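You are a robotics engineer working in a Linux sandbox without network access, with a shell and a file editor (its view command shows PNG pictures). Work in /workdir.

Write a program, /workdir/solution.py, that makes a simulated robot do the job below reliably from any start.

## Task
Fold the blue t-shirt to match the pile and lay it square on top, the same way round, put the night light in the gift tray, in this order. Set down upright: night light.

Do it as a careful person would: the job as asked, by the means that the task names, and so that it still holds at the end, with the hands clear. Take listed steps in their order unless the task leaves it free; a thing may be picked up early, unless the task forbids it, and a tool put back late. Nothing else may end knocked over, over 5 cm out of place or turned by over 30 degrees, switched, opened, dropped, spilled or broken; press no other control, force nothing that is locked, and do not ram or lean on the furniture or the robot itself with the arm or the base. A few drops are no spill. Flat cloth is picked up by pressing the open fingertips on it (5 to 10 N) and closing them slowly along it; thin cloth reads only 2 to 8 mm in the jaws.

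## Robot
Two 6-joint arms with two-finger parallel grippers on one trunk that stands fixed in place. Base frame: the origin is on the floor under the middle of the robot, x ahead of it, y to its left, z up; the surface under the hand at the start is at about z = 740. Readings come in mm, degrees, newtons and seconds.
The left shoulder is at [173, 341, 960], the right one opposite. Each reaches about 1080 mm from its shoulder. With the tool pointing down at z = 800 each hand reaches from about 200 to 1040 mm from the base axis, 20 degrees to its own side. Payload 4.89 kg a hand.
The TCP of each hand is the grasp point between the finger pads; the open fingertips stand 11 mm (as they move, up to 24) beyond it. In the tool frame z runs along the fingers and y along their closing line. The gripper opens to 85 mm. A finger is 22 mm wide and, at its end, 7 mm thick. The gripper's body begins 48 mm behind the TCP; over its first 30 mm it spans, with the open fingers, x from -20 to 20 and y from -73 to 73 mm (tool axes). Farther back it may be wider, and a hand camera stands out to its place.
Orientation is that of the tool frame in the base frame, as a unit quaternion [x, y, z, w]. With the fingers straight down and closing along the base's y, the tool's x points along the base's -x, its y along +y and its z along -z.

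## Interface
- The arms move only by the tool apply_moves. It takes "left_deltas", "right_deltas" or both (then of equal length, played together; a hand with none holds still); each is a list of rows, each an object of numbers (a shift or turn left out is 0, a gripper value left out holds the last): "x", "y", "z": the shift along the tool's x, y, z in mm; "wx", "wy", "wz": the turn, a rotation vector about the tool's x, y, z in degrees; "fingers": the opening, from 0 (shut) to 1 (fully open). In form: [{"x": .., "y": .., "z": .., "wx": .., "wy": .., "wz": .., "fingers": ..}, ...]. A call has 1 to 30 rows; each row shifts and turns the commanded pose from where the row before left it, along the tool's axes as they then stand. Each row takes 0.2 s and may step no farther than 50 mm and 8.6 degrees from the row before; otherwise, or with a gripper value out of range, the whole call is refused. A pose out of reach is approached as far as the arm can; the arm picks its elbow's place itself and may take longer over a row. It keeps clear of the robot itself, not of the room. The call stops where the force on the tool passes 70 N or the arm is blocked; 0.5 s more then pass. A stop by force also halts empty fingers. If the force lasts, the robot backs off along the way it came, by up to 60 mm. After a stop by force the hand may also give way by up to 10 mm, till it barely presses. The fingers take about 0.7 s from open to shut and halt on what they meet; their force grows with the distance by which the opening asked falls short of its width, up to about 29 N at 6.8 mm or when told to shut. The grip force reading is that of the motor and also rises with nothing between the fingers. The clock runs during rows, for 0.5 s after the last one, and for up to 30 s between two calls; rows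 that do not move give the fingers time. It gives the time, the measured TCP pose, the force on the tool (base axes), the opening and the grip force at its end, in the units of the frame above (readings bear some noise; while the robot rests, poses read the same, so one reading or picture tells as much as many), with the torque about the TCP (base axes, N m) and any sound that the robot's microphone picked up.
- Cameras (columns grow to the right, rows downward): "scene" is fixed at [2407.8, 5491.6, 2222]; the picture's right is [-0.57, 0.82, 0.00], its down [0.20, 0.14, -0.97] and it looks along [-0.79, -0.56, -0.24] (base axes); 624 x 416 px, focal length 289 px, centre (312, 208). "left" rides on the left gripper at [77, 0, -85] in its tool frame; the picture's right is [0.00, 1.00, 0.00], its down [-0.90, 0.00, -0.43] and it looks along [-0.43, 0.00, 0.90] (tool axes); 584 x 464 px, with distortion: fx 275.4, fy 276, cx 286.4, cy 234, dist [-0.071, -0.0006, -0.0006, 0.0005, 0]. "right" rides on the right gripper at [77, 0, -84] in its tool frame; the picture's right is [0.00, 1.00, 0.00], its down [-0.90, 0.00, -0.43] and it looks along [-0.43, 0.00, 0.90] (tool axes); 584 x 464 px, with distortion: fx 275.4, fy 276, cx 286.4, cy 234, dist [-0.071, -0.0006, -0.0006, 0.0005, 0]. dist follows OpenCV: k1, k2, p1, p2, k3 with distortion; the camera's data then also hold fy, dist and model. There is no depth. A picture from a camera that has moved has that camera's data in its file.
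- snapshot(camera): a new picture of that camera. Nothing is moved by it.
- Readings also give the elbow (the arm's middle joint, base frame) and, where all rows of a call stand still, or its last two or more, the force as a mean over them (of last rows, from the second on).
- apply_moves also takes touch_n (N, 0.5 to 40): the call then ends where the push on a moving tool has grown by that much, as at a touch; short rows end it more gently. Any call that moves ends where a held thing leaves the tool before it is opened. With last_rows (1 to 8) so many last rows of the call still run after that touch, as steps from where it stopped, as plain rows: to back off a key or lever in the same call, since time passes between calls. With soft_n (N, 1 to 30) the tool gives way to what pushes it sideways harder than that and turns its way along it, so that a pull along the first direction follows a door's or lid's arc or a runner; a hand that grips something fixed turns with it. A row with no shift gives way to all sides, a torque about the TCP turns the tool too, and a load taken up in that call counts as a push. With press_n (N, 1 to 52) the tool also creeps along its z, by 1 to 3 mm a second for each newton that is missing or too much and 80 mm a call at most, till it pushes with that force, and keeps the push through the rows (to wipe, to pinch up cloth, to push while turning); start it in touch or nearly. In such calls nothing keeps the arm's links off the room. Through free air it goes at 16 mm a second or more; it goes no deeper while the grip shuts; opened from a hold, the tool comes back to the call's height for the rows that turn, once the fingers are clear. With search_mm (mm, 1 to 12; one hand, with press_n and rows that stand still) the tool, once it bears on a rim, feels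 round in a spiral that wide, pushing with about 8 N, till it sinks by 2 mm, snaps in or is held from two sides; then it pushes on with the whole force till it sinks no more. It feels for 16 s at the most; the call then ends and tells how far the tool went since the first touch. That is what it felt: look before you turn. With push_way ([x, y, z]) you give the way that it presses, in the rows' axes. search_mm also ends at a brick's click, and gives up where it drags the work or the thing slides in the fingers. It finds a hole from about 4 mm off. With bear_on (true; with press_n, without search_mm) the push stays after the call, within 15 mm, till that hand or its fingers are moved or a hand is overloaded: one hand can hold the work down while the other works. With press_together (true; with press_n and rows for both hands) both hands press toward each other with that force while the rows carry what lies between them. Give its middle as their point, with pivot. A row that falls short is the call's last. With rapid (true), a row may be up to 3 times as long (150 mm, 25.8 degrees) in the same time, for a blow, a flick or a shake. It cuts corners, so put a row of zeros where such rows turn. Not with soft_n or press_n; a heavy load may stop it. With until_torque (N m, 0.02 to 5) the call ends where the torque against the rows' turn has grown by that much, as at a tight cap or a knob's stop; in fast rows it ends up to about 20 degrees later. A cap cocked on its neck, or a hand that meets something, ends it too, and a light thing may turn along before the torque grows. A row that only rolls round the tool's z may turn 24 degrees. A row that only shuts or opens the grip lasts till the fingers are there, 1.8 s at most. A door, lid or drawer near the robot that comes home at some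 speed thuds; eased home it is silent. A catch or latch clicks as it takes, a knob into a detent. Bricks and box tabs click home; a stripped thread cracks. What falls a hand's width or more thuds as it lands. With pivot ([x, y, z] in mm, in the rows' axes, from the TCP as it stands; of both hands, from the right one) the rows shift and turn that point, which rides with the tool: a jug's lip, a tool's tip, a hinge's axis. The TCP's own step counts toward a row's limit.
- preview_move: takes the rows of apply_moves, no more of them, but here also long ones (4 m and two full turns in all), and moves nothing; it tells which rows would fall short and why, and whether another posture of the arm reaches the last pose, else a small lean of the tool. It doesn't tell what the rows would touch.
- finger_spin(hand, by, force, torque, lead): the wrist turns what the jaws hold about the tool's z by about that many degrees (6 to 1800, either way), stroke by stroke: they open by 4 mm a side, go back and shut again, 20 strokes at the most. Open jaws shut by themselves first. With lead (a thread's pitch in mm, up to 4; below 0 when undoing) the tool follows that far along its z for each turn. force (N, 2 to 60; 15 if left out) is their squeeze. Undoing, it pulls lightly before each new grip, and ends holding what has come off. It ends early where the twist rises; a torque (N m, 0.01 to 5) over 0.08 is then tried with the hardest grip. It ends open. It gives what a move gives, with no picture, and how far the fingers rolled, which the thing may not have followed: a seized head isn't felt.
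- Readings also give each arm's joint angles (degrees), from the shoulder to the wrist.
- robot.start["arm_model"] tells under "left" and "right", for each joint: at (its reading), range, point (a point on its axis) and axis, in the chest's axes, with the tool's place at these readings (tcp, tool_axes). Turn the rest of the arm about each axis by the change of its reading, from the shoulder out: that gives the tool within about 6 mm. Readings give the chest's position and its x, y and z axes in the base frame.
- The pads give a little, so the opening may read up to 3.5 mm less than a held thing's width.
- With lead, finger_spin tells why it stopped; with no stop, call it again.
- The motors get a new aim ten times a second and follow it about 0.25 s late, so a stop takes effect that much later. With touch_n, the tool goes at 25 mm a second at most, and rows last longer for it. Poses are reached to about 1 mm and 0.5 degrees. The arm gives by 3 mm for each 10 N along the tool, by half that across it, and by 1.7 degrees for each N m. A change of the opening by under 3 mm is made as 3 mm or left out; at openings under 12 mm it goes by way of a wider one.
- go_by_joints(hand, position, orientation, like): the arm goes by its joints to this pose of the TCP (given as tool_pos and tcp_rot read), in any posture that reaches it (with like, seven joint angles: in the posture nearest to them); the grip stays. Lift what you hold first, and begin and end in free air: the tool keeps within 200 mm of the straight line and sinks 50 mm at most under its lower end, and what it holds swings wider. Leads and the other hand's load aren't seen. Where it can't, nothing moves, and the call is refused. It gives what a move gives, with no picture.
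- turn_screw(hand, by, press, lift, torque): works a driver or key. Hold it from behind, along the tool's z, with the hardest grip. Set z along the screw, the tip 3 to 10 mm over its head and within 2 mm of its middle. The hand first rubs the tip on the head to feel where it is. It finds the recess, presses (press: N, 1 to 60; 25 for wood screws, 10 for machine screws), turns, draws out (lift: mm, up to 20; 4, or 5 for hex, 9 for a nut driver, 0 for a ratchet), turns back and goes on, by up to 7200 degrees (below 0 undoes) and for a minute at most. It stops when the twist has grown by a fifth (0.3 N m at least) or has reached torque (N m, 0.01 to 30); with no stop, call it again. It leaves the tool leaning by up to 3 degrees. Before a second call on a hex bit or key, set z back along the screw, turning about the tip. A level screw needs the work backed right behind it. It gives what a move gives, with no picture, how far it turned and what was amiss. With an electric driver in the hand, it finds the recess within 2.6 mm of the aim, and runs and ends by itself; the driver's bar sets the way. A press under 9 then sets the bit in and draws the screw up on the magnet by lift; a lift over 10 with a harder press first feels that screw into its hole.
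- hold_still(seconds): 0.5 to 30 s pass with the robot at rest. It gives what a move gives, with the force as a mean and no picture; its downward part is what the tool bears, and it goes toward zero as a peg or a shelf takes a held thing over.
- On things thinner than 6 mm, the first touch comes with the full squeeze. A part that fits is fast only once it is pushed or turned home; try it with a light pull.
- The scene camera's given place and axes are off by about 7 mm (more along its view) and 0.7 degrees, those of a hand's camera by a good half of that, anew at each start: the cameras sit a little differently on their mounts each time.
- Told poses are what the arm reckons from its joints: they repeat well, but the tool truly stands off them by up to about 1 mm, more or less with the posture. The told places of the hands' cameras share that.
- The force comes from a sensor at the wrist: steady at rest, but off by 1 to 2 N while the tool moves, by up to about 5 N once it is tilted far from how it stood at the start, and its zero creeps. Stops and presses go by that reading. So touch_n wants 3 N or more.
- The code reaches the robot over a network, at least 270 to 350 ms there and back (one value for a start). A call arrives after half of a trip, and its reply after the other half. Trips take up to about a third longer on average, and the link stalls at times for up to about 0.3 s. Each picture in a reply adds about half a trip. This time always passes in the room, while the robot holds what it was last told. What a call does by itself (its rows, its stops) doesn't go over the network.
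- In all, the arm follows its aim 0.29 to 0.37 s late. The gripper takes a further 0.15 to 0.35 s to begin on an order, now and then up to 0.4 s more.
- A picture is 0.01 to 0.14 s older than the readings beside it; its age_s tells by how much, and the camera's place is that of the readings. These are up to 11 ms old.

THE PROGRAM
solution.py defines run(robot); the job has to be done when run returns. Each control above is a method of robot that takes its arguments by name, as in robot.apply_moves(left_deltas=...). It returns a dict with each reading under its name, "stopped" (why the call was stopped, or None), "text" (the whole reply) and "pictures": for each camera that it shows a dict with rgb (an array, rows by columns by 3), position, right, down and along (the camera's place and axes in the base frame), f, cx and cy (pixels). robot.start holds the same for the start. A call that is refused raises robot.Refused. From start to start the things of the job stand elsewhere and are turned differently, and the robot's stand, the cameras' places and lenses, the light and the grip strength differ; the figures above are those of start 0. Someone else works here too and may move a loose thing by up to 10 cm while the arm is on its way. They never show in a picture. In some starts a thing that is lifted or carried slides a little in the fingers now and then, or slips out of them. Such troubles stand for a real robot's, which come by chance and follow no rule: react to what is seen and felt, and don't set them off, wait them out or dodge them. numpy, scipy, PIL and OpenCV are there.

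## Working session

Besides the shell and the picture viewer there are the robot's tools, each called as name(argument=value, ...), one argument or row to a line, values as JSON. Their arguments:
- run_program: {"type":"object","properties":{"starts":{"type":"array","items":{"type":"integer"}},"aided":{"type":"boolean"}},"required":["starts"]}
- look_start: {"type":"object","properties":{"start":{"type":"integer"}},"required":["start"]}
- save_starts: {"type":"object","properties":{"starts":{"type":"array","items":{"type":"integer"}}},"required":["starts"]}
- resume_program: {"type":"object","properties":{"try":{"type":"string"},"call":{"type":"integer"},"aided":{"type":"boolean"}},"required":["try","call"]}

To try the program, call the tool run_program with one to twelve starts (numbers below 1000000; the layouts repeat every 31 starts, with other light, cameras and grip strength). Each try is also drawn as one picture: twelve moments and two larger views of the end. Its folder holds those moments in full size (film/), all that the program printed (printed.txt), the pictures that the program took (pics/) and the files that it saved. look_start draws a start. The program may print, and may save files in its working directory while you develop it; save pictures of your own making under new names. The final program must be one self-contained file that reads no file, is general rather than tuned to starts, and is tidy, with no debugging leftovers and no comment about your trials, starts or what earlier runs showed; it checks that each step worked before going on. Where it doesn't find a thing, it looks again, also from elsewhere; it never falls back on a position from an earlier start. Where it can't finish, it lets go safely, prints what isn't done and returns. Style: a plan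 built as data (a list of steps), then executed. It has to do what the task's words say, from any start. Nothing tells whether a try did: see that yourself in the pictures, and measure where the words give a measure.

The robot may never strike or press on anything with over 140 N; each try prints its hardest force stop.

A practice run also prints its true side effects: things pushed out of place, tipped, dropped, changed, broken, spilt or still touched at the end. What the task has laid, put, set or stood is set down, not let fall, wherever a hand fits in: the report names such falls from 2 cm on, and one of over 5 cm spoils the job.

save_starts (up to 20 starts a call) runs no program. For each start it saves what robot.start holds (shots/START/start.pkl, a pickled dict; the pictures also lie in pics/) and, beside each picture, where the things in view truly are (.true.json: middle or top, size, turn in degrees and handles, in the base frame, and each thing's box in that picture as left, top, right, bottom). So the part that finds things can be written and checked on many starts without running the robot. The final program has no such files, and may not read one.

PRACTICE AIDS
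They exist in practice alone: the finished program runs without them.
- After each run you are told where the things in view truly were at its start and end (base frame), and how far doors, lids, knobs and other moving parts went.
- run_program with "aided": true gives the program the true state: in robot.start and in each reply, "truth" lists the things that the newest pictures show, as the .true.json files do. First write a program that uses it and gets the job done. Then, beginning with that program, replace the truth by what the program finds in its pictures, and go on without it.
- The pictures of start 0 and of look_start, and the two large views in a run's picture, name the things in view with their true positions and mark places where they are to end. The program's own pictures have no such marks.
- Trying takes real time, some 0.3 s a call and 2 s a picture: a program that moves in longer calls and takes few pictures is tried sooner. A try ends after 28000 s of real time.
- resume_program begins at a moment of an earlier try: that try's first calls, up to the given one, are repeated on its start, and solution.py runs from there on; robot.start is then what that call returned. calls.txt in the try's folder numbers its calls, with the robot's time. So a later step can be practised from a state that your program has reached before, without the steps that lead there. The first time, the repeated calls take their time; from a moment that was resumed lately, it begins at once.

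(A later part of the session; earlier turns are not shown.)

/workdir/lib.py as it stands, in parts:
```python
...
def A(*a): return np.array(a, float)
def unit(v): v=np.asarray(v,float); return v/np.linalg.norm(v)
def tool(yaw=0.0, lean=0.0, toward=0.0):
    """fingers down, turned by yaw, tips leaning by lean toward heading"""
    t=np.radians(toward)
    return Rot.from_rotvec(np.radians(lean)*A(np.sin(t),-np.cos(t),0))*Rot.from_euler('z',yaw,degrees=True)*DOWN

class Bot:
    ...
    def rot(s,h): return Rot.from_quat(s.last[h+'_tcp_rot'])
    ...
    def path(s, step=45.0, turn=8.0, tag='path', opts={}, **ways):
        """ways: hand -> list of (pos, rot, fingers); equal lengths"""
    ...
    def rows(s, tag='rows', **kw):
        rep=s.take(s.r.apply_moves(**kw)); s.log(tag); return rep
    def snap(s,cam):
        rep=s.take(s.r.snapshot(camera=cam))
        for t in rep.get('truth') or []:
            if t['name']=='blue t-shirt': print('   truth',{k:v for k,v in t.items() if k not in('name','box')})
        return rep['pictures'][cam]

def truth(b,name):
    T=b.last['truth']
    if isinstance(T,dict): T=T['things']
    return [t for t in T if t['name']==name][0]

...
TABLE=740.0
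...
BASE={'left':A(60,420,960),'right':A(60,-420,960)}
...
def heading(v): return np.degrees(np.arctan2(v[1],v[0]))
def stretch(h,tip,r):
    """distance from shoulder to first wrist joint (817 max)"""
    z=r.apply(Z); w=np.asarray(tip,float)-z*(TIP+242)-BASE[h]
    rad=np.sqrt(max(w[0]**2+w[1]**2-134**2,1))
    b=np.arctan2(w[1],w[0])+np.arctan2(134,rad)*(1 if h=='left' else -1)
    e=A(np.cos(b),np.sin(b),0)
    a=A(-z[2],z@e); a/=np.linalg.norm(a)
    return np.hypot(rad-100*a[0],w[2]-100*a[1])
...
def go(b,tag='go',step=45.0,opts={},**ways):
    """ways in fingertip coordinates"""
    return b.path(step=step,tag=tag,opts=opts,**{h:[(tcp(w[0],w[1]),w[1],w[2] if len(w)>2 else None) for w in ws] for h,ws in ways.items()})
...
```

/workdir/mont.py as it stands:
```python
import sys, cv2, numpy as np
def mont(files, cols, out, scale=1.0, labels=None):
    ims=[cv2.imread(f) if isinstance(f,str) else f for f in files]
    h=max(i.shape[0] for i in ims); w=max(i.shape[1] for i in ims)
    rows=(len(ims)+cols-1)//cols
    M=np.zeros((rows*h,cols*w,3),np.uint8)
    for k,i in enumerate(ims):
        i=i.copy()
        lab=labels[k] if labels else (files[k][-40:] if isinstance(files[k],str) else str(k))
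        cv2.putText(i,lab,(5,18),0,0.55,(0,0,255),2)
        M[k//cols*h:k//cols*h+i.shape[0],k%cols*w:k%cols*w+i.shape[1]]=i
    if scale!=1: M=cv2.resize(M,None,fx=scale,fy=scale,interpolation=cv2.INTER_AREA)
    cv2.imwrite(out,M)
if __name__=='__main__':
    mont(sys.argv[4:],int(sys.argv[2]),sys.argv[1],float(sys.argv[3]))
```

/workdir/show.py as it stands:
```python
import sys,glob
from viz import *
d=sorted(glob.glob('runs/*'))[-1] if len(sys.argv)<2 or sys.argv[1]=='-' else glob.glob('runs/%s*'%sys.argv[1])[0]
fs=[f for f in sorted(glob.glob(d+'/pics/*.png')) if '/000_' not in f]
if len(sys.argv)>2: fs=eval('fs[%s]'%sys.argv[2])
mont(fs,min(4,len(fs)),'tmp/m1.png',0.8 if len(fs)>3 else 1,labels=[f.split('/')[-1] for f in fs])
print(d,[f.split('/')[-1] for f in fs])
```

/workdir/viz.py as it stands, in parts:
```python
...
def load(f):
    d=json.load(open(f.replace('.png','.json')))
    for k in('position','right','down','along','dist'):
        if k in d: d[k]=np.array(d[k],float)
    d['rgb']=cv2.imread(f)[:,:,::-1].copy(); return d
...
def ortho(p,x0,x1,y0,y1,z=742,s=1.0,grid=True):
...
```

```bash
cd /workdir; python3 show.py; grep -v truth $(ls -d runs/* | tail -1)/printed.txt | cut -c1-220
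```

```text
runs/004_start3 ['005_left.png', '006_right.png', '009_left.png', '010_right.png', '012_left.png', '013_right.png', '018_left.png', '019_right.png', '025_right.png', '026_left.png', '029_right.png', '030_left.png', '032_right.png', '033_left.png', '039_left.png', '040_right.png']
over           t=3.3 real=3  | L [ 502.1 -115.   773. ] F[ 0.3 -0.3  0.1] w33.9 g0.1 | R [ 858.6 -212.6  773.1] F[0.9 0.3 0.6] w34.4 g0.1
press          t=5.5 real=10  | L [ 502.1 -115.1  765. ] F[-0.7  0.6  7.8] w34.4 g1.5 | R [ 858.7 -212.7  765.5] F[0.  0.  7.4] w34.4 g0.7
pinch          t=8.6 real=34  | L [ 502.4 -101.1  766.3] F[ 0.1 -2.3  8.9] w4.0 g9.0 | R [ 859.2 -197.8  766.7] F[0.8 0.1 6.5] w3.2 g37.6
[419, 924]
arc1           t=13.6 real=103  | L [506.4 -38.6 814.7] F[0.5 0.5 0.7] w4.0 g9.0 | R [863.8 -58.7 877.6] F[ 0.7 -0.1  1.3] w3.2 g37.8
arc2           t=15.9 real=131  | L [506.3 -32.4 815.5] F[0.3 0.5 1.2] w4.0 g8.6 | R [863.8 -58.6 877.9] F[ 0.5 -0.1  1. ] w2.9 g37.8
open           t=18.7 real=154  | L [506.4 -32.2 815.5] F[0.1 0.7 1.6] w20.8 g0.0 | R [863.8 -58.6 877.8] F[0.1 0.2 1.3] w20.8 g0.0
away           t=20.0 real=156  | L [507.  -16.1 810. ] F[0.  0.5 1.1] w20.8 g0.1 | R [862.4 -55.6 875.8] F[0.7 0.9 1.2] w20.8 g0.1
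look           t=23.1 real=158  | L [ 560.8  199.4 1129.7] F[ 0.3 -0.2  0.5] w85.1 g0.0 | R [ 559.7 -149.4 1129.3] F[ 0.7  1.1 -0.9] w85.1 g0.2
over           t=28.0 real=164  | L [875.9 298.9 772.1] F[0.8 0.3 1.2] w34.4 g0.0 | R [518.5 234.3 773.4] F[0.3 0.2 0.1] w33.6 g0.1
press          t=30.2 real=172  | L [878.5 298.4 766.5] F[-1.1  0.8  6.1] w34.4 g0.2 | R [518.7 234.8 765.1] F[-1.1 -0.7  8.3] w33.9 g0.6
pinch          t=33.3 real=190  | L [878.3 283.9 767.2] F[0.1 1.7 7.5] w4.5 g7.4 | R [518.5 219.3 766.3] F[-0.5  1.   6.5] w1.6 g37.7
[490, 795]
arc1           t=37.8 real=225  | L [868.2 142.1 876.5] F[-0.2 -0.3 -0.6] w4.0 g6.1 | R [515.1 159.9 815. ] F[ 0.1  0.9 -0.6] w1.3 g37.4
arc2           t=42.2 real=263  | L [862.3   4.2 774.1] F[ 0.4 -0.6  0.2] w4.0 g6.3 | R [513.5 102.3 773.8] F[-0.8  0.  -0.8] w1.3 g38.2
open           t=44.9 real=278  | L [862.3   4.6 774.1] F[ 0.5 -0.6 -0.9] w20.8 g0.1 | R [513.4 102.3 773.8] F[-1.1  0.1 -0.7] w21.1 g0.1
away           t=47.1 real=284  | L [862.8 -13.3 896.7] F[ 0.1  0.4 -0.3] w20.8 g0.0 | R [512.3  84.  896.9] F[0.4 0.5 0.3] w21.1 g0.0
look           t=50.1 real=286  | L [ 559.3  200.6 1128.6] F[0.5 0.  0.3] w85.1 g0.1 | R [ 560.2 -148.5 1131.6] F[ 0.1  0.5 -0.1] w85.1 g0.0
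```

View /workdir/tmp/m1.png

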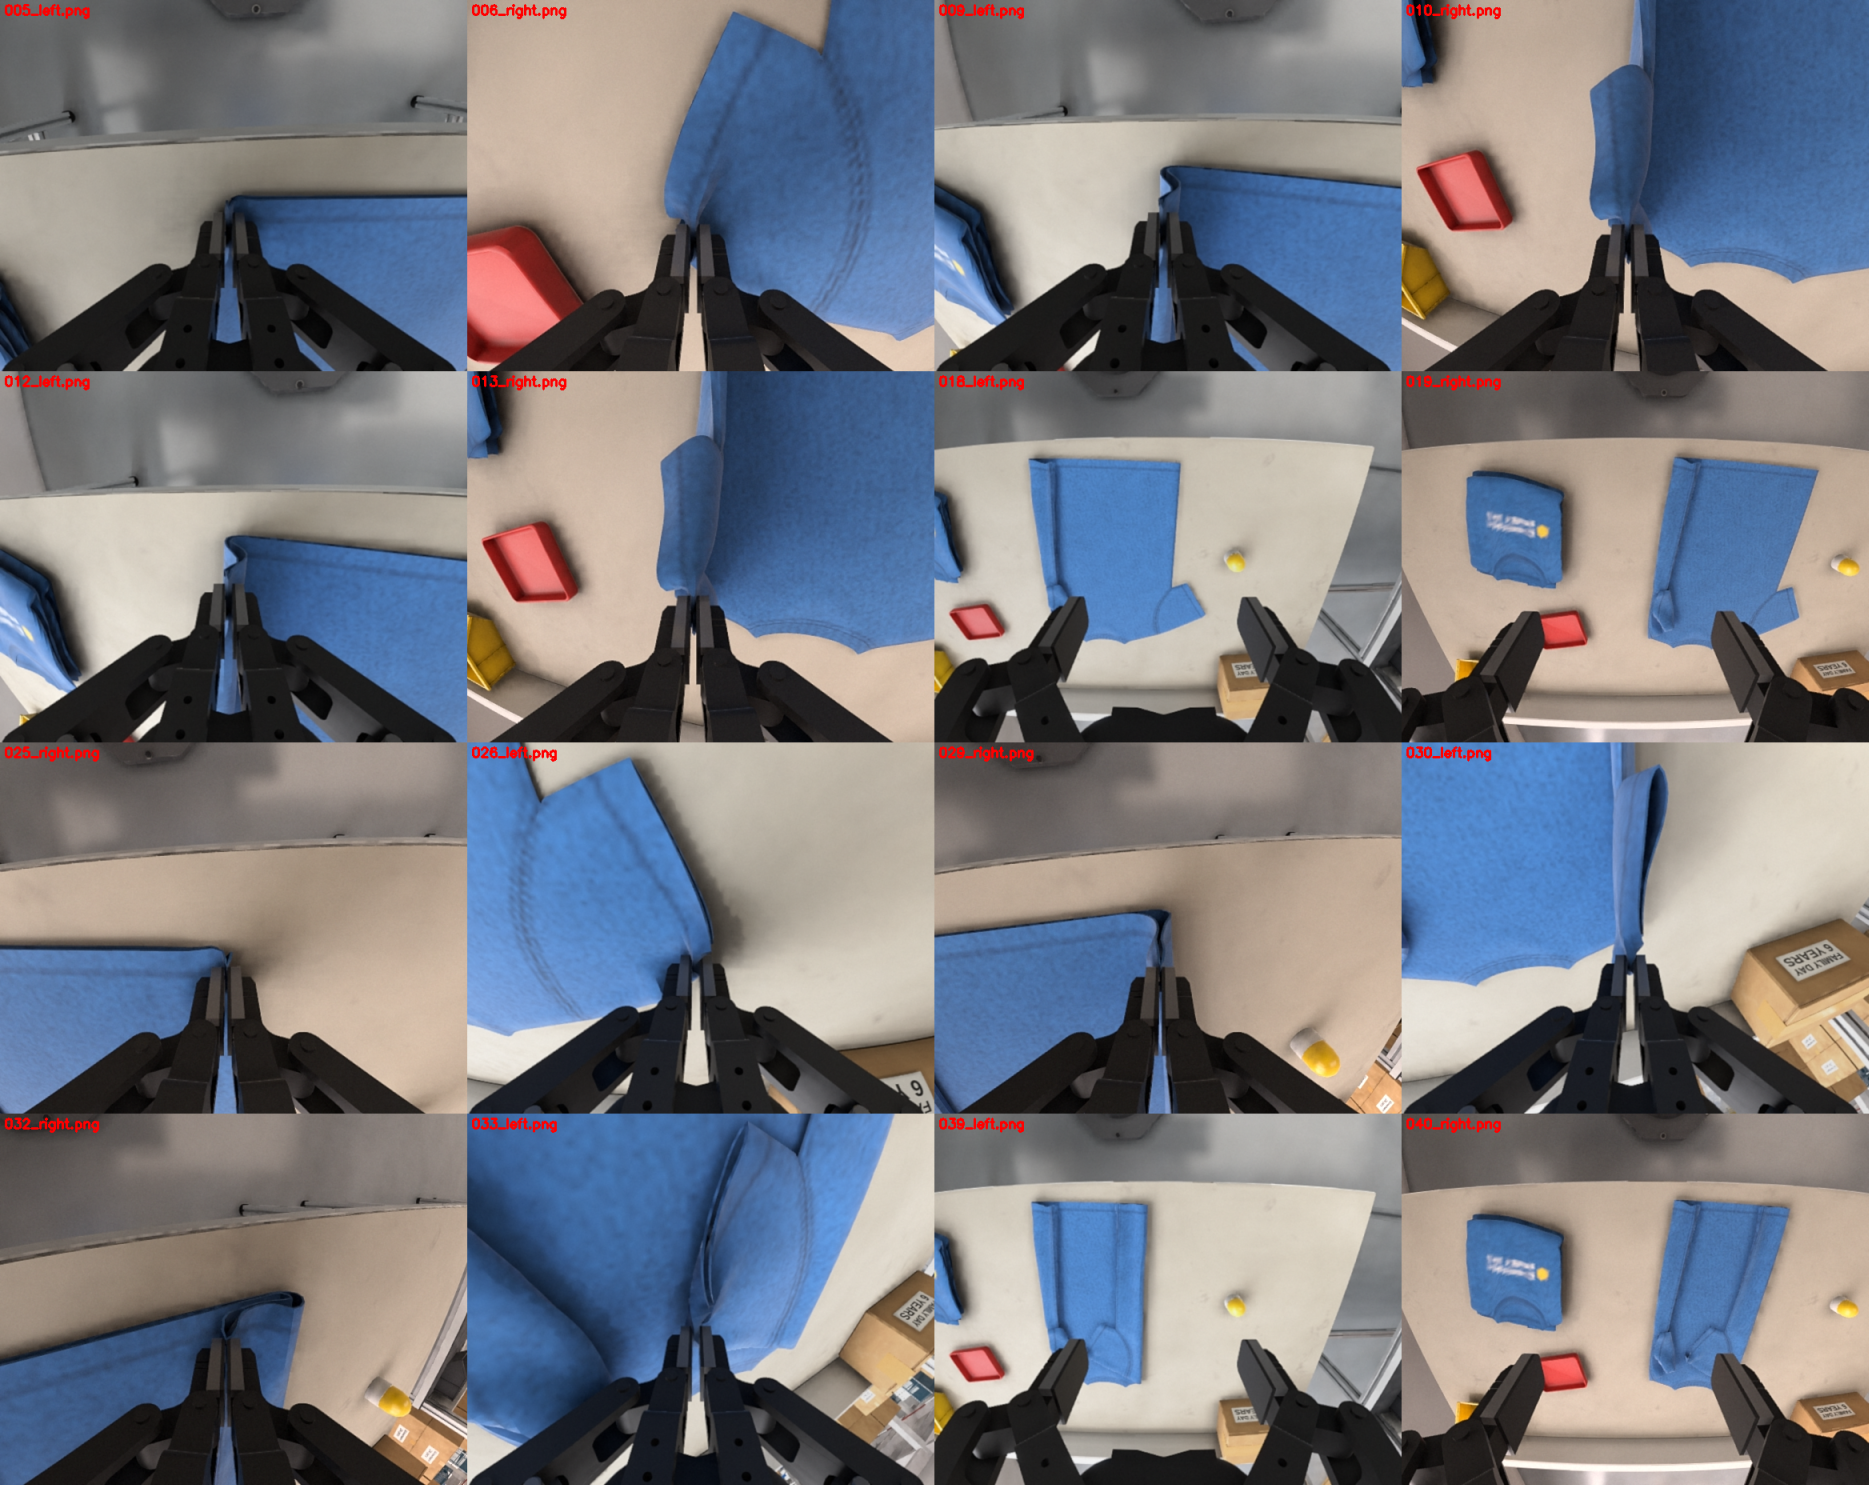

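```bash
cd /workdir; python3 - <<'E'
from viz import *
a=ortho(load('runs/004_start3/pics/039_left.png'),440,1020,-150,250,s=1.6,z=748)
b=ortho(load('runs/004_start3/pics/040_right.png'),440,1020,-150,250,s=1.6,z=748)
mont([a,b],2,'tmp/m1.png')
E
cat runs/004_start3/calls.txt | tr '\n' ';'; grep truth runs/004_start3/printed.txt | uniq | cut -c 1-400 | sed 's/\.0//g' | sed "s/'corners.*'top_z/top/"
```

```text
1 3.3 s apply_moves;2 5.5 s apply_moves;3 8.6 s apply_moves;4 9.0 s snapshot;5 9.5 s snapshot;6 13.6 s apply_moves;7 14.0 s snapshot;8 14.5 s snapshot;9 15.9 s apply_moves;10 16.2 s snapshot;11 16.7 s snapshot;12 18.7 s apply_moves;13 20.0 s apply_moves;14 23.1 s apply_moves;15 23.5 s snapshot;16 24.0 s snapshot;17 28.0 s apply_moves;18 30.2 s apply_moves;19 33.3 s apply_moves;20 33.7 s snapshot;21 34.2 s snapshot;22 37.8 s apply_moves;23 38.1 s snapshot;24 38.6 s snapshot;25 42.2 s apply_moves;26 42.6 s snapshot;27 43.1 s snapshot;28 44.9 s apply_moves;29 47.1 s apply_moves;30 50.1 s apply_moves;31 50.4 s snapshot;32 50.9 s snapshot;   truth {'centre': [749, 44, 742], top': 754, 'own_corners': [[483, -101, 743], [498, 237, 742], [888, 311, 742], [865, -200, 740]], 'lies_open': 1, 'neck': [972, 32, 742]}
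   truth {'centre': [749, 57, 753], top': 863, 'own_corners': [[486, -44, 792], [498, 237, 742], [888, 311, 742], [869, -68, 851]], 'lies_open': 0.85, 'neck': [971, 31, 742]}
   truth {'centre': [749, 58, 753], top': 863, 'own_corners': [[486, -44, 792], [498, 237, 742], [888, 311, 742], [869, -68, 851]], 'lies_open': 0.85, 'neck': [971, 31, 742]}
   truth {'centre': [749, 58, 753], top': 863, 'own_corners': [[486, -38, 793], [498, 237, 742], [889, 310, 742], [869, -68, 851]], 'lies_open': 0.85, 'neck': [971, 31, 742]}
   truth {'centre': [749, 58, 753], top': 863, 'own_corners': [[486, -38, 793], [498, 237, 742], [889, 310, 742], [869, -68, 851]], 'lies_open': 0.85, 'neck': [971, 31, 742]}
   truth {'centre': [749, 57, 745], top': 781, 'own_corners': [[492, -23, 751], [498, 237, 742], [889, 310, 742], [881, -69, 760]], 'lies_open': 0.88, 'neck': [970, 30, 742]}
   truth {'centre': [749, 60, 745], top': 781, 'own_corners': [[492, -21, 751], [500, 223, 742], [889, 285, 745], [880, -65, 759]], 'lies_open': 0.86, 'neck': [969, 34, 742]}
   truth {'centre': [749, 60, 745], top': 781, 'own_corners': [[492, -21, 751], [499, 223, 742], [889, 285, 745], [880, -65, 759]], 'lies_open': 0.86, 'neck': [969, 34, 742]}
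   truth {'centre': [747, 48, 754], top': 862, 'own_corners': [[491, -21, 751], [495, 169, 793], [880, 148, 855], [880, -64, 759]], 'lies_open': 0.71, 'neck': [968, 35, 742]}
   truth {'centre': [746, 31, 746], top': 781, 'own_corners': [[491, -21, 751], [496, 118, 758], [874, 16, 756], [880, -64, 759]], 'lies_open': 0.63, 'neck': [968, 35, 742]}
   truth {'centre': [746, 31, 746], top': 781, 'own_corners': [[491, -21, 751], [496, 119, 758], [874, 16, 756], [880, -64, 759]], 'lies_open': 0.63, 'neck': [968, 35, 742]}
   truth {'centre': [746, 31, 746], top': 781, 'own_corners': [[491, -21, 751], [491, 112, 753], [864, -4, 758], [880, -64, 759]], 'lies_open': 0.64, 'neck': [968, 35, 742]}
```

View /workdir/tmp/m1.png

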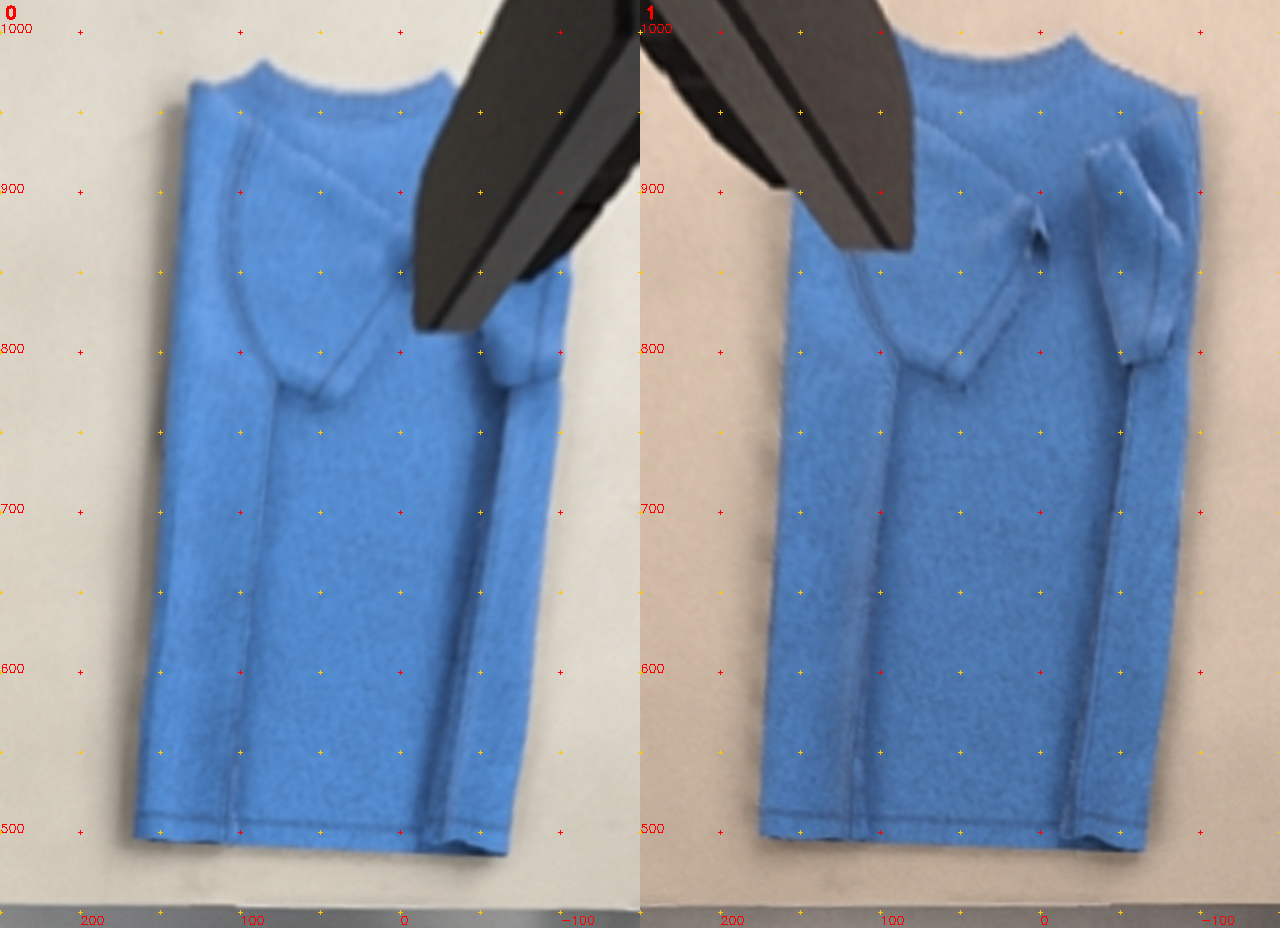

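```bash
cd /workdir; cat >> lib.py <<'E'
def reach(h,tip,base,toward=None,limit=790):
    """base orientation, leaned as little as needed"""
    if toward is None: toward=heading(np.asarray(tip)-BASE[h])
    t=np.radians(toward)
    for lean in np.arange(0,70,1.0):
        r=Rot.from_rotvec(np.radians(lean)*A(np.sin(t),-np.cos(t),0))*base
        if stretch(h,tip,r)<=limit: break
    return r
def frame(b):
    sh=truth(b,'blue t-shirt'); c=np.array(sh['own_corners']); o=(c[0]+c[1])/2; o[2]=TABLE
    u=np.array(sh['neck'])-o; u[2]=0; u=unit(u); return o,u,np.cross(Z,u)
def look(b,x=700,y=50,z=1130):
    b.path(left=[(A(x-80,y+130,z),tool(),1)],right=[(A(x-80,y-130,z),tool(),1)],tag='look')
    b.snap('left'); b.snap('right')
def pinch(b,way,op=0.4,force=7):
    """way: hand -> direction in which the hand shifts while closing"""
    b.rows('press',**{h+'_deltas':[{}]*5 for h in way},press_n=force)
    fs=[float(f) for f in np.arange(op-0.06,0.15,-0.06)]+[0]
    d=(op*85-3)/2/len(fs)
    sg={h:float(np.sign(b.rot(h).apply(A(0,1,0))@w)) for h,w in way.items()}
    b.rows('pinch',**{h+'_deltas':[{'y':d*sg[h],'fingers':f} for f in fs]+[{}]*2 for h in way},press_n=force)
E
cat > e3.py <<'E'
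def side(b,o,u,v,s,vf=106):
    yaw=heading(u)
    far,near=('left','right') if s>0 else ('right','left')
    G={near:(20,182-24),far:(378,274-36)}
    P=lambda a,c,z: o+u*a+v*s*c+Z*z
    op=0.4
    R0={h:reach(h,P(g[0],g[1],0),tool(yaw),yaw) for h,g in G.items()}
    go(b,'over',**{h:[(P(g[0],g[1]+17,120),R0[h],op),(P(g[0],g[1]+17,8),R0[h],op)] for h,g in G.items()})
    pinch(b,{h:-v*s for h in G})
    ways={h:[] for h in G}
    for a in np.linspace(0,180,11)[1:]:
        for h,g in G.items():
            r=g[1]-vf; t=np.radians(a)
            p=P(g[0],vf+r*np.cos(t),4+0.7*r*np.sin(t)+10*min(1,a/90))
            Rr=Rot.from_rotvec(u*np.radians(25*a/180)*s)*R0[h] if h==near else reach(h,p,R0[h])
            ways[h].append((p,Rr,0))
    go(b,'arc',step=40,**ways)
    b.rows('open',**{h+'_deltas':[{'fingers':0.25}] for h in G})
    out={}
    for h,w in ways.items():
        p=w[-1][0]-v*s*25-Z*2
        r=reach(h,p,w[-1][1])
        out[h]=[(p,r),(p+Z*100,r)]
    go(b,'away',**out)
def half(b,o,u,v,end=478):
    yaw=heading(u)
    P=lambda a,c,z: o+u*a+v*c+Z*z
    G={'left':(82,-90),'right':(-82,90)}
    R0={h:tool(yaw+g[1]) for h,g in G.items()}
    go(b,'over',**{h:[(P(24-17,g[0],120),R0[h],0.4),(P(24-17,g[0],12),R0[h],0.4)] for h,g in G.items()})
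    pinch(b,{h:u for h in G})
    b.snap('left'); b.snap('right')
    a0,a1=24,end-10
    ways={h:[] for h in G}
    for a in np.linspace(0,180,15)[1:]:
        for h,g in G.items():
            r=(a1-a0)/2; t=np.radians(a)
            p=P(a0+r-r*np.cos(t),g[0],4+0.6*r*np.sin(t)+14*min(1,a/90))
            ways[h].append((p,reach(h,p,R0[h]),0))
    go(b,'arc',step=45,**ways)
    b.snap('left'); b.snap('right')
    b.rows('open',**{h+'_deltas':[{'fingers':0.25}] for h in G})
    out={}
    for h,w in ways.items():
        p=w[-1][0]+u*25-Z*2
        r=reach(h,p,R0[h])
        out[h]=[(p,r),(p+Z*100,r)]
    go(b,'away',**out)
def run(robot):
    b=Bot(robot)
    o,u,v=frame(b)
    side(b,o,u,v,-1)
    side(b,o-v*4,u,v,1)
    look(b)
    half(b,o,u,v)
    look(b,800)
E
cat lib.py e3.py > solution.py
cat > last.sh <<'E'
d=$(ls -d runs/* | tail -1); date; echo $d
cat $d/printed.txt | uniq | sed 's/\.0\b//g' | sed "s/'corners.*'top_z/top/" | cut -c1-230
E
```

```text
(no output)
```

run_program(
  starts=[3],
  aided=true,
)

```text
start 3: the program ran to its end; ended at 52 s after 28 calls; force stops 2, the hardest at 88 N; side effects: none; picture: runs/005_start3/film.png
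truly, at the start (base frame, mm): blue t-shirt middle [750.0, 48.0, 742.0], its own corners (two of the hem, then the upper outer ends) [[482.0, -121.0, 742.0], [500.0, 243.0, 742.0], [890.0, 316.0, 743.0], [863.0, -232.0, 743.0]], the middle of its top edge [974.0, 37.0, 742.0], 100% lying open; night light middle [707.0, 368.0, 768.0], turned 87.0 degrees; works tray top [910.0, -342.0, 744.0], turned -80.0 degrees; folded blue t-shirt middle [637.0, -393.0, 771.0], turned -101.0 degrees; folded blue t-shirt middle [633.0, -406.0, 750.0], turned -104.0 degrees
truly, at the end (base frame, mm): blue t-shirt middle [865.0, 64.0, 749.0], its own corners (two of the hem, then the upper outer ends) [[1012.0, -7.0, 746.0], [906.0, 94.0, 756.0], [874.0, 309.0, 742.0], [887.0, 103.0, 747.0]], the middle of its top edge [988.0, 44.0, 742.0], 41% lying open; night light middle [707.0, 368.0, 768.0], turned 87.0 degrees; works tray top [910.0, -342.0, 744.0], turned -80.0 degrees
 767.6] F[-1.8  1.   6.3] w4.8 g10.8
   truth {'centre': [750.0, 83.0, 744.0], 'corners': [[960.0, -54.0, 748.0], [888.0, 313.0, 742.0], [497.0, 237.0, 746.0], [520.0, -43.0, 748.0]], 'top_z': 769.0, 'own_corners': [[508.0, 10.0, 769.0], [497.0, 237.0, 746.0], [888.0, 313.0, 742.0], [868.0, 105.0, 760.0]], 'lies_open': 0.76, 'neck': [971.0, 38.0, 742.0]}
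   truth {'centre': [750.0, 83.0, 744.0], 'corners': [[960.0, -54.0, 748.0], [888.0, 313.0, 742.0], [497.0, 237.0, 746.0], [520.0, -43.0, 748.0]], 'top_z': 769.0, 'own_corners': [[508.0, 10.0, 769.0], [497.0, 237.0, 746.0], [888.0, 313.0, 742.0], [868.0, 105.0, 760.0]], 'lies_open': 0.76, 'neck': [971.0, 38.0, 742.0]}
arc            t=42.3 real=135  | L [957.8 122.2 777. ] F[ 0.4 -0.3  0.6] w1.6 g37.2 | R [947.8 -47.2 778.8] F[0.4 0.7 1.7] w4.0 g9.2
   truth {'centre': [859.0, 67.0, 749.0], 'corners': [[975.0, -50.0, 749.0], [875.0, 313.0, 742.0], [769.0, 252.0, 744.0], [777.0, -64.0, 760.0]], 'top_z': 784.0, 'own_corners': [[962.0, -12.0, 784.0], [896.0, 99.0, 757.0], [875.0, 313.0, 742.0], [883.0, 105.0, 747.0]], 'lies_open': 0.4, 'neck': [982.0, 43.0, 742.0]}
   truth {'centre': [859.0, 67.0, 749.0], 'corners': [[975.0, -50.0, 749.0], [875.0, 313.0, 742.0], [769.0, 252.0, 744.0], [777.0, -64.0, 760.0]], 'top_z': 784.0, 'own_corners': [[962.0, -12.0, 784.0], [896.0, 100.0, 757.0], [875.0, 313.0, 742.0], [883.0, 105.0, 747.0]], 'lies_open': 0.4, 'neck': [982.0, 43.0, 742.0]}
open           t=45.1 real=155  | L [957.7 122.3 777.3] F[0.2 0.5 1.6] w21.6 g0.0 | R [947.5 -47.  778.2] F[0.2 0.1 1.9] w21.1 g0.2
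away           t=46.9 real=162  | L [980.6 120.6 877.4] F[0.2 0.3 0.4] w21.6 g0.1 | R [971.4 -49.8 876.7] F[ 0.   0.4 -0.1] w21.1 g0.1
look           t=50.4 real=165  | L [ 719.5  180.4 1129.3] F[0.4 0.1 0. ] w85.1 g0.0 | R [ 721.1  -80.1 1130.3] F[-0.1 -0.1 -0.4] w85.1 g0.0
   truth {'centre': [865.0, 64.0, 749.0], 'corners': [[1004.0, -54.0, 758.0], [874.0, 309.0, 742.0], [769.0, 246.0, 744.0], [784.0, -70.0, 759.0]], 'top_z': 775.0, 'own_corners': [[1012.0, -7.0, 746.0], [906.0, 94.0, 756.0], [874.0, 309.0, 742.0], [887.0, 103.0, 747.0]], 'lies_open': 0.41, 'neck': [988.0, 44.0, 742.0]}
   truth {'centre': [865.0, 64.0, 749.0], 'corners': [[1004.0, -54.0, 758.0], [874.0, 309.0, 742.0], [769.0, 246.0, 744.0], [784.0, -70.0, 759.0]], 'top_z': 775.0, 'own_corners': [[1012.0, -7.0, 746.0], [906.0, 94.0, 756.0], [874.0, 309.0, 742.0], [887.0, 103.0, 747.0]], 'lies_open': 0.41, 'neck': [988.0, 44.0, 742.0]}
```

```bash
cd /workdir; python3 show.py; sh last.sh; tail -2 $(ls -d runs/* | tail -1)/calls.txt
```

```text
runs/005_start3 ['018_left.png', '019_right.png', '025_left.png', '026_right.png', '029_left.png', '030_right.png', '035_left.png', '036_right.png']
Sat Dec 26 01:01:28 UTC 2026
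runs/005_start3
over           t=3.3 real=2  | L [ 502.1 -115.   770.8] F[0.4 0.3 0.1] w33.9 g0.1 | R [ 856.8 -212.   771.5] F[1.  0.2 0.3] w34.4 g0.1
press          t=5.3 real=8  | L [ 502.2 -115.3  764.9] F[-0.9  0.1  9.9] w34.4 g1.5 | R [ 856.6 -212.2  765.5] F[-1.2 -0.2  8.8] w34.4 g1.1
pinch          t=8.4 real=22  | L [ 502.6 -100.9  766.1] F[ 0.2 -2.7  8.7] w3.2 g5.9 | R [ 857.6 -197.   766.5] F[ 1.  -0.3  7.7] w3.5 g37.9
arc            t=11.9 real=55  | L [509.2  17.7 771.8] F[0.1 1.5 1.7] w3.2 g5.8 | R [865.   66.2 773.1] F[0.2 0.2 3.4] w3.2 g37.8
open           t=13.5 real=64  | L [509.2  17.5 771.9] F[-0.2  1.6  1.8] w21.1 g0.1 | R [864.9  66.2 772.7] F[0.3 0.3 1.5] w21.1 g0.1
away           t=15.3 real=71  | L [510.1  40.5 873.1] F[0.8 1.  1.1] w21.1 g0.1 | R [866.   89.6 873.6] F[ 0.4 -0.1 -0.2] w21.1 g0
over           t=17.1 real=73 stopped in row 5 (right hand): the force on the tool passed its limit at 70 N (the readings are from after the stop) (hand on the other arm); the commanded pose is now the measured one | L [610.  109.
press          t=19.1 real=74  | L [610.3 106.7 869.1] F[-2.6  2.4  2.1] w34.4 g0 | R [776.8 128.4 864.7] F[ 2.3 -2.4 -0.3] w33.9 g0
pinch          t=21.5 real=76  | L [609.3  89.7 868.7] F[0.2 1.5 0.7] w0 g29.8 | R [778.7 114.2 852.9] F[-0.1 -0.1 -0.3] w0 g27.3
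arc            t=22.7 real=77 stopped in row 2 (left hand): the arm was blocked (arm near the other arm); the commanded pose is now the measured one | L [613.   92.7 867. ] F[0.1 1.2 1. ] w0 g29.8 | R [774.7 115.2 852.1] F[-0.5 -0
open           t=24.3 real=78  | L [612.4  92.4 867.5] F[0.5 1.  1.4] w20.8 g0 | R [775.  115.  851.7] F[ 0.  -0.3 -0.9] w20.8 g0.1
away           t=25.6 real=78  | L [632.6  76.5 862. ] F[-48.8   0.3  19.2] w20.8 g0.2 | R [748.7 103.4 832.8] F[ 48.7   0.4 -17.9] w20.8 g0
look           t=26.9 real=79 stopped in row 3 (left hand): the force on the tool passed its limit at 88 N (the readings are from after the stop) (hand on the other arm); the commanded pose is now the measured one | L [627.9  84. 
   truth {'centre': [750, 83, 744], top': 761, 'own_corners': [[492, 19, 751], [499, 239, 742], [890, 312, 742], [871, 104, 761]], 'lies_open': 0.77, 'neck': [971, 38, 742]}
over           t=32 real=85  | L [493.7 136.5 779.6] F[0.4 0.2 0.4] w35.2 g0.1 | R [504.8 -18.2 764.9] F[ 0.5 -1.5 17.2] w35.2 g3.9
press          t=34 real=95  | L [493.5 135.9 767.3] F[0.5 0.  1. ] w35.2 g0.1 | R [503.7 -18.3 765.3] F[ 0.4 -1.   7.9] w33.9 g0.9
pinch          t=36.4 real=106  | L [509.2 135.3 766.7] F[-0.5  0.1  6.3] w1.6 g38 | R [518.6 -18.7 767.6] F[-1.8  1.   6.3] w4.8 g10.8
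   truth {'centre': [750, 83, 744], top': 769, 'own_corners': [[508, 10, 769], [497, 237, 746], [888, 313, 742], [868, 105, 760]], 'lies_open': 0.76, 'neck': [971, 38, 742]}
arc            t=42.3 real=135  | L [957.8 122.2 777. ] F[ 0.4 -0.3  0.6] w1.6 g37.2 | R [947.8 -47.2 778.8] F[0.4 0.7 1.7] w4 g9.2
   truth {'centre': [859, 67, 749], top': 784, 'own_corners': [[962, -12, 784], [896, 99, 757], [875, 313, 742], [883, 105, 747]], 'lies_open': 0.4, 'neck': [982, 43, 742]}
   truth {'centre': [859, 67, 749], top': 784, 'own_corners': [[962, -12, 784], [896, 100, 757], [875, 313, 742], [883, 105, 747]], 'lies_open': 0.4, 'neck': [982, 43, 742]}
open           t=45.1 real=155  | L [957.7 122.3 777.3] F[0.2 0.5 1.6] w21.6 g0 | R [947.5 -47.  778.2] F[0.2 0.1 1.9] w21.1 g0.2
away           t=46.9 real=162  | L [980.6 120.6 877.4] F[0.2 0.3 0.4] w21.6 g0.1 | R [971.4 -49.8 876.7] F[ 0.   0.4 -0.1] w21.1 g0.1
look           t=50.4 real=165  | L [ 719.5  180.4 1129.3] F[0.4 0.1 0. ] w85.1 g0 | R [ 721.1  -80.1 1130.3] F[-0.1 -0.1 -0.4] w85.1 g0
   truth {'centre': [865, 64, 749], top': 775, 'own_corners': [[1012, -7, 746], [906, 94, 756], [874, 309, 742], [887, 103, 747]], 'lies_open': 0.41, 'neck': [988, 44, 742]}
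27 50.7 s snapshot
28 51.2 s snapshot
```

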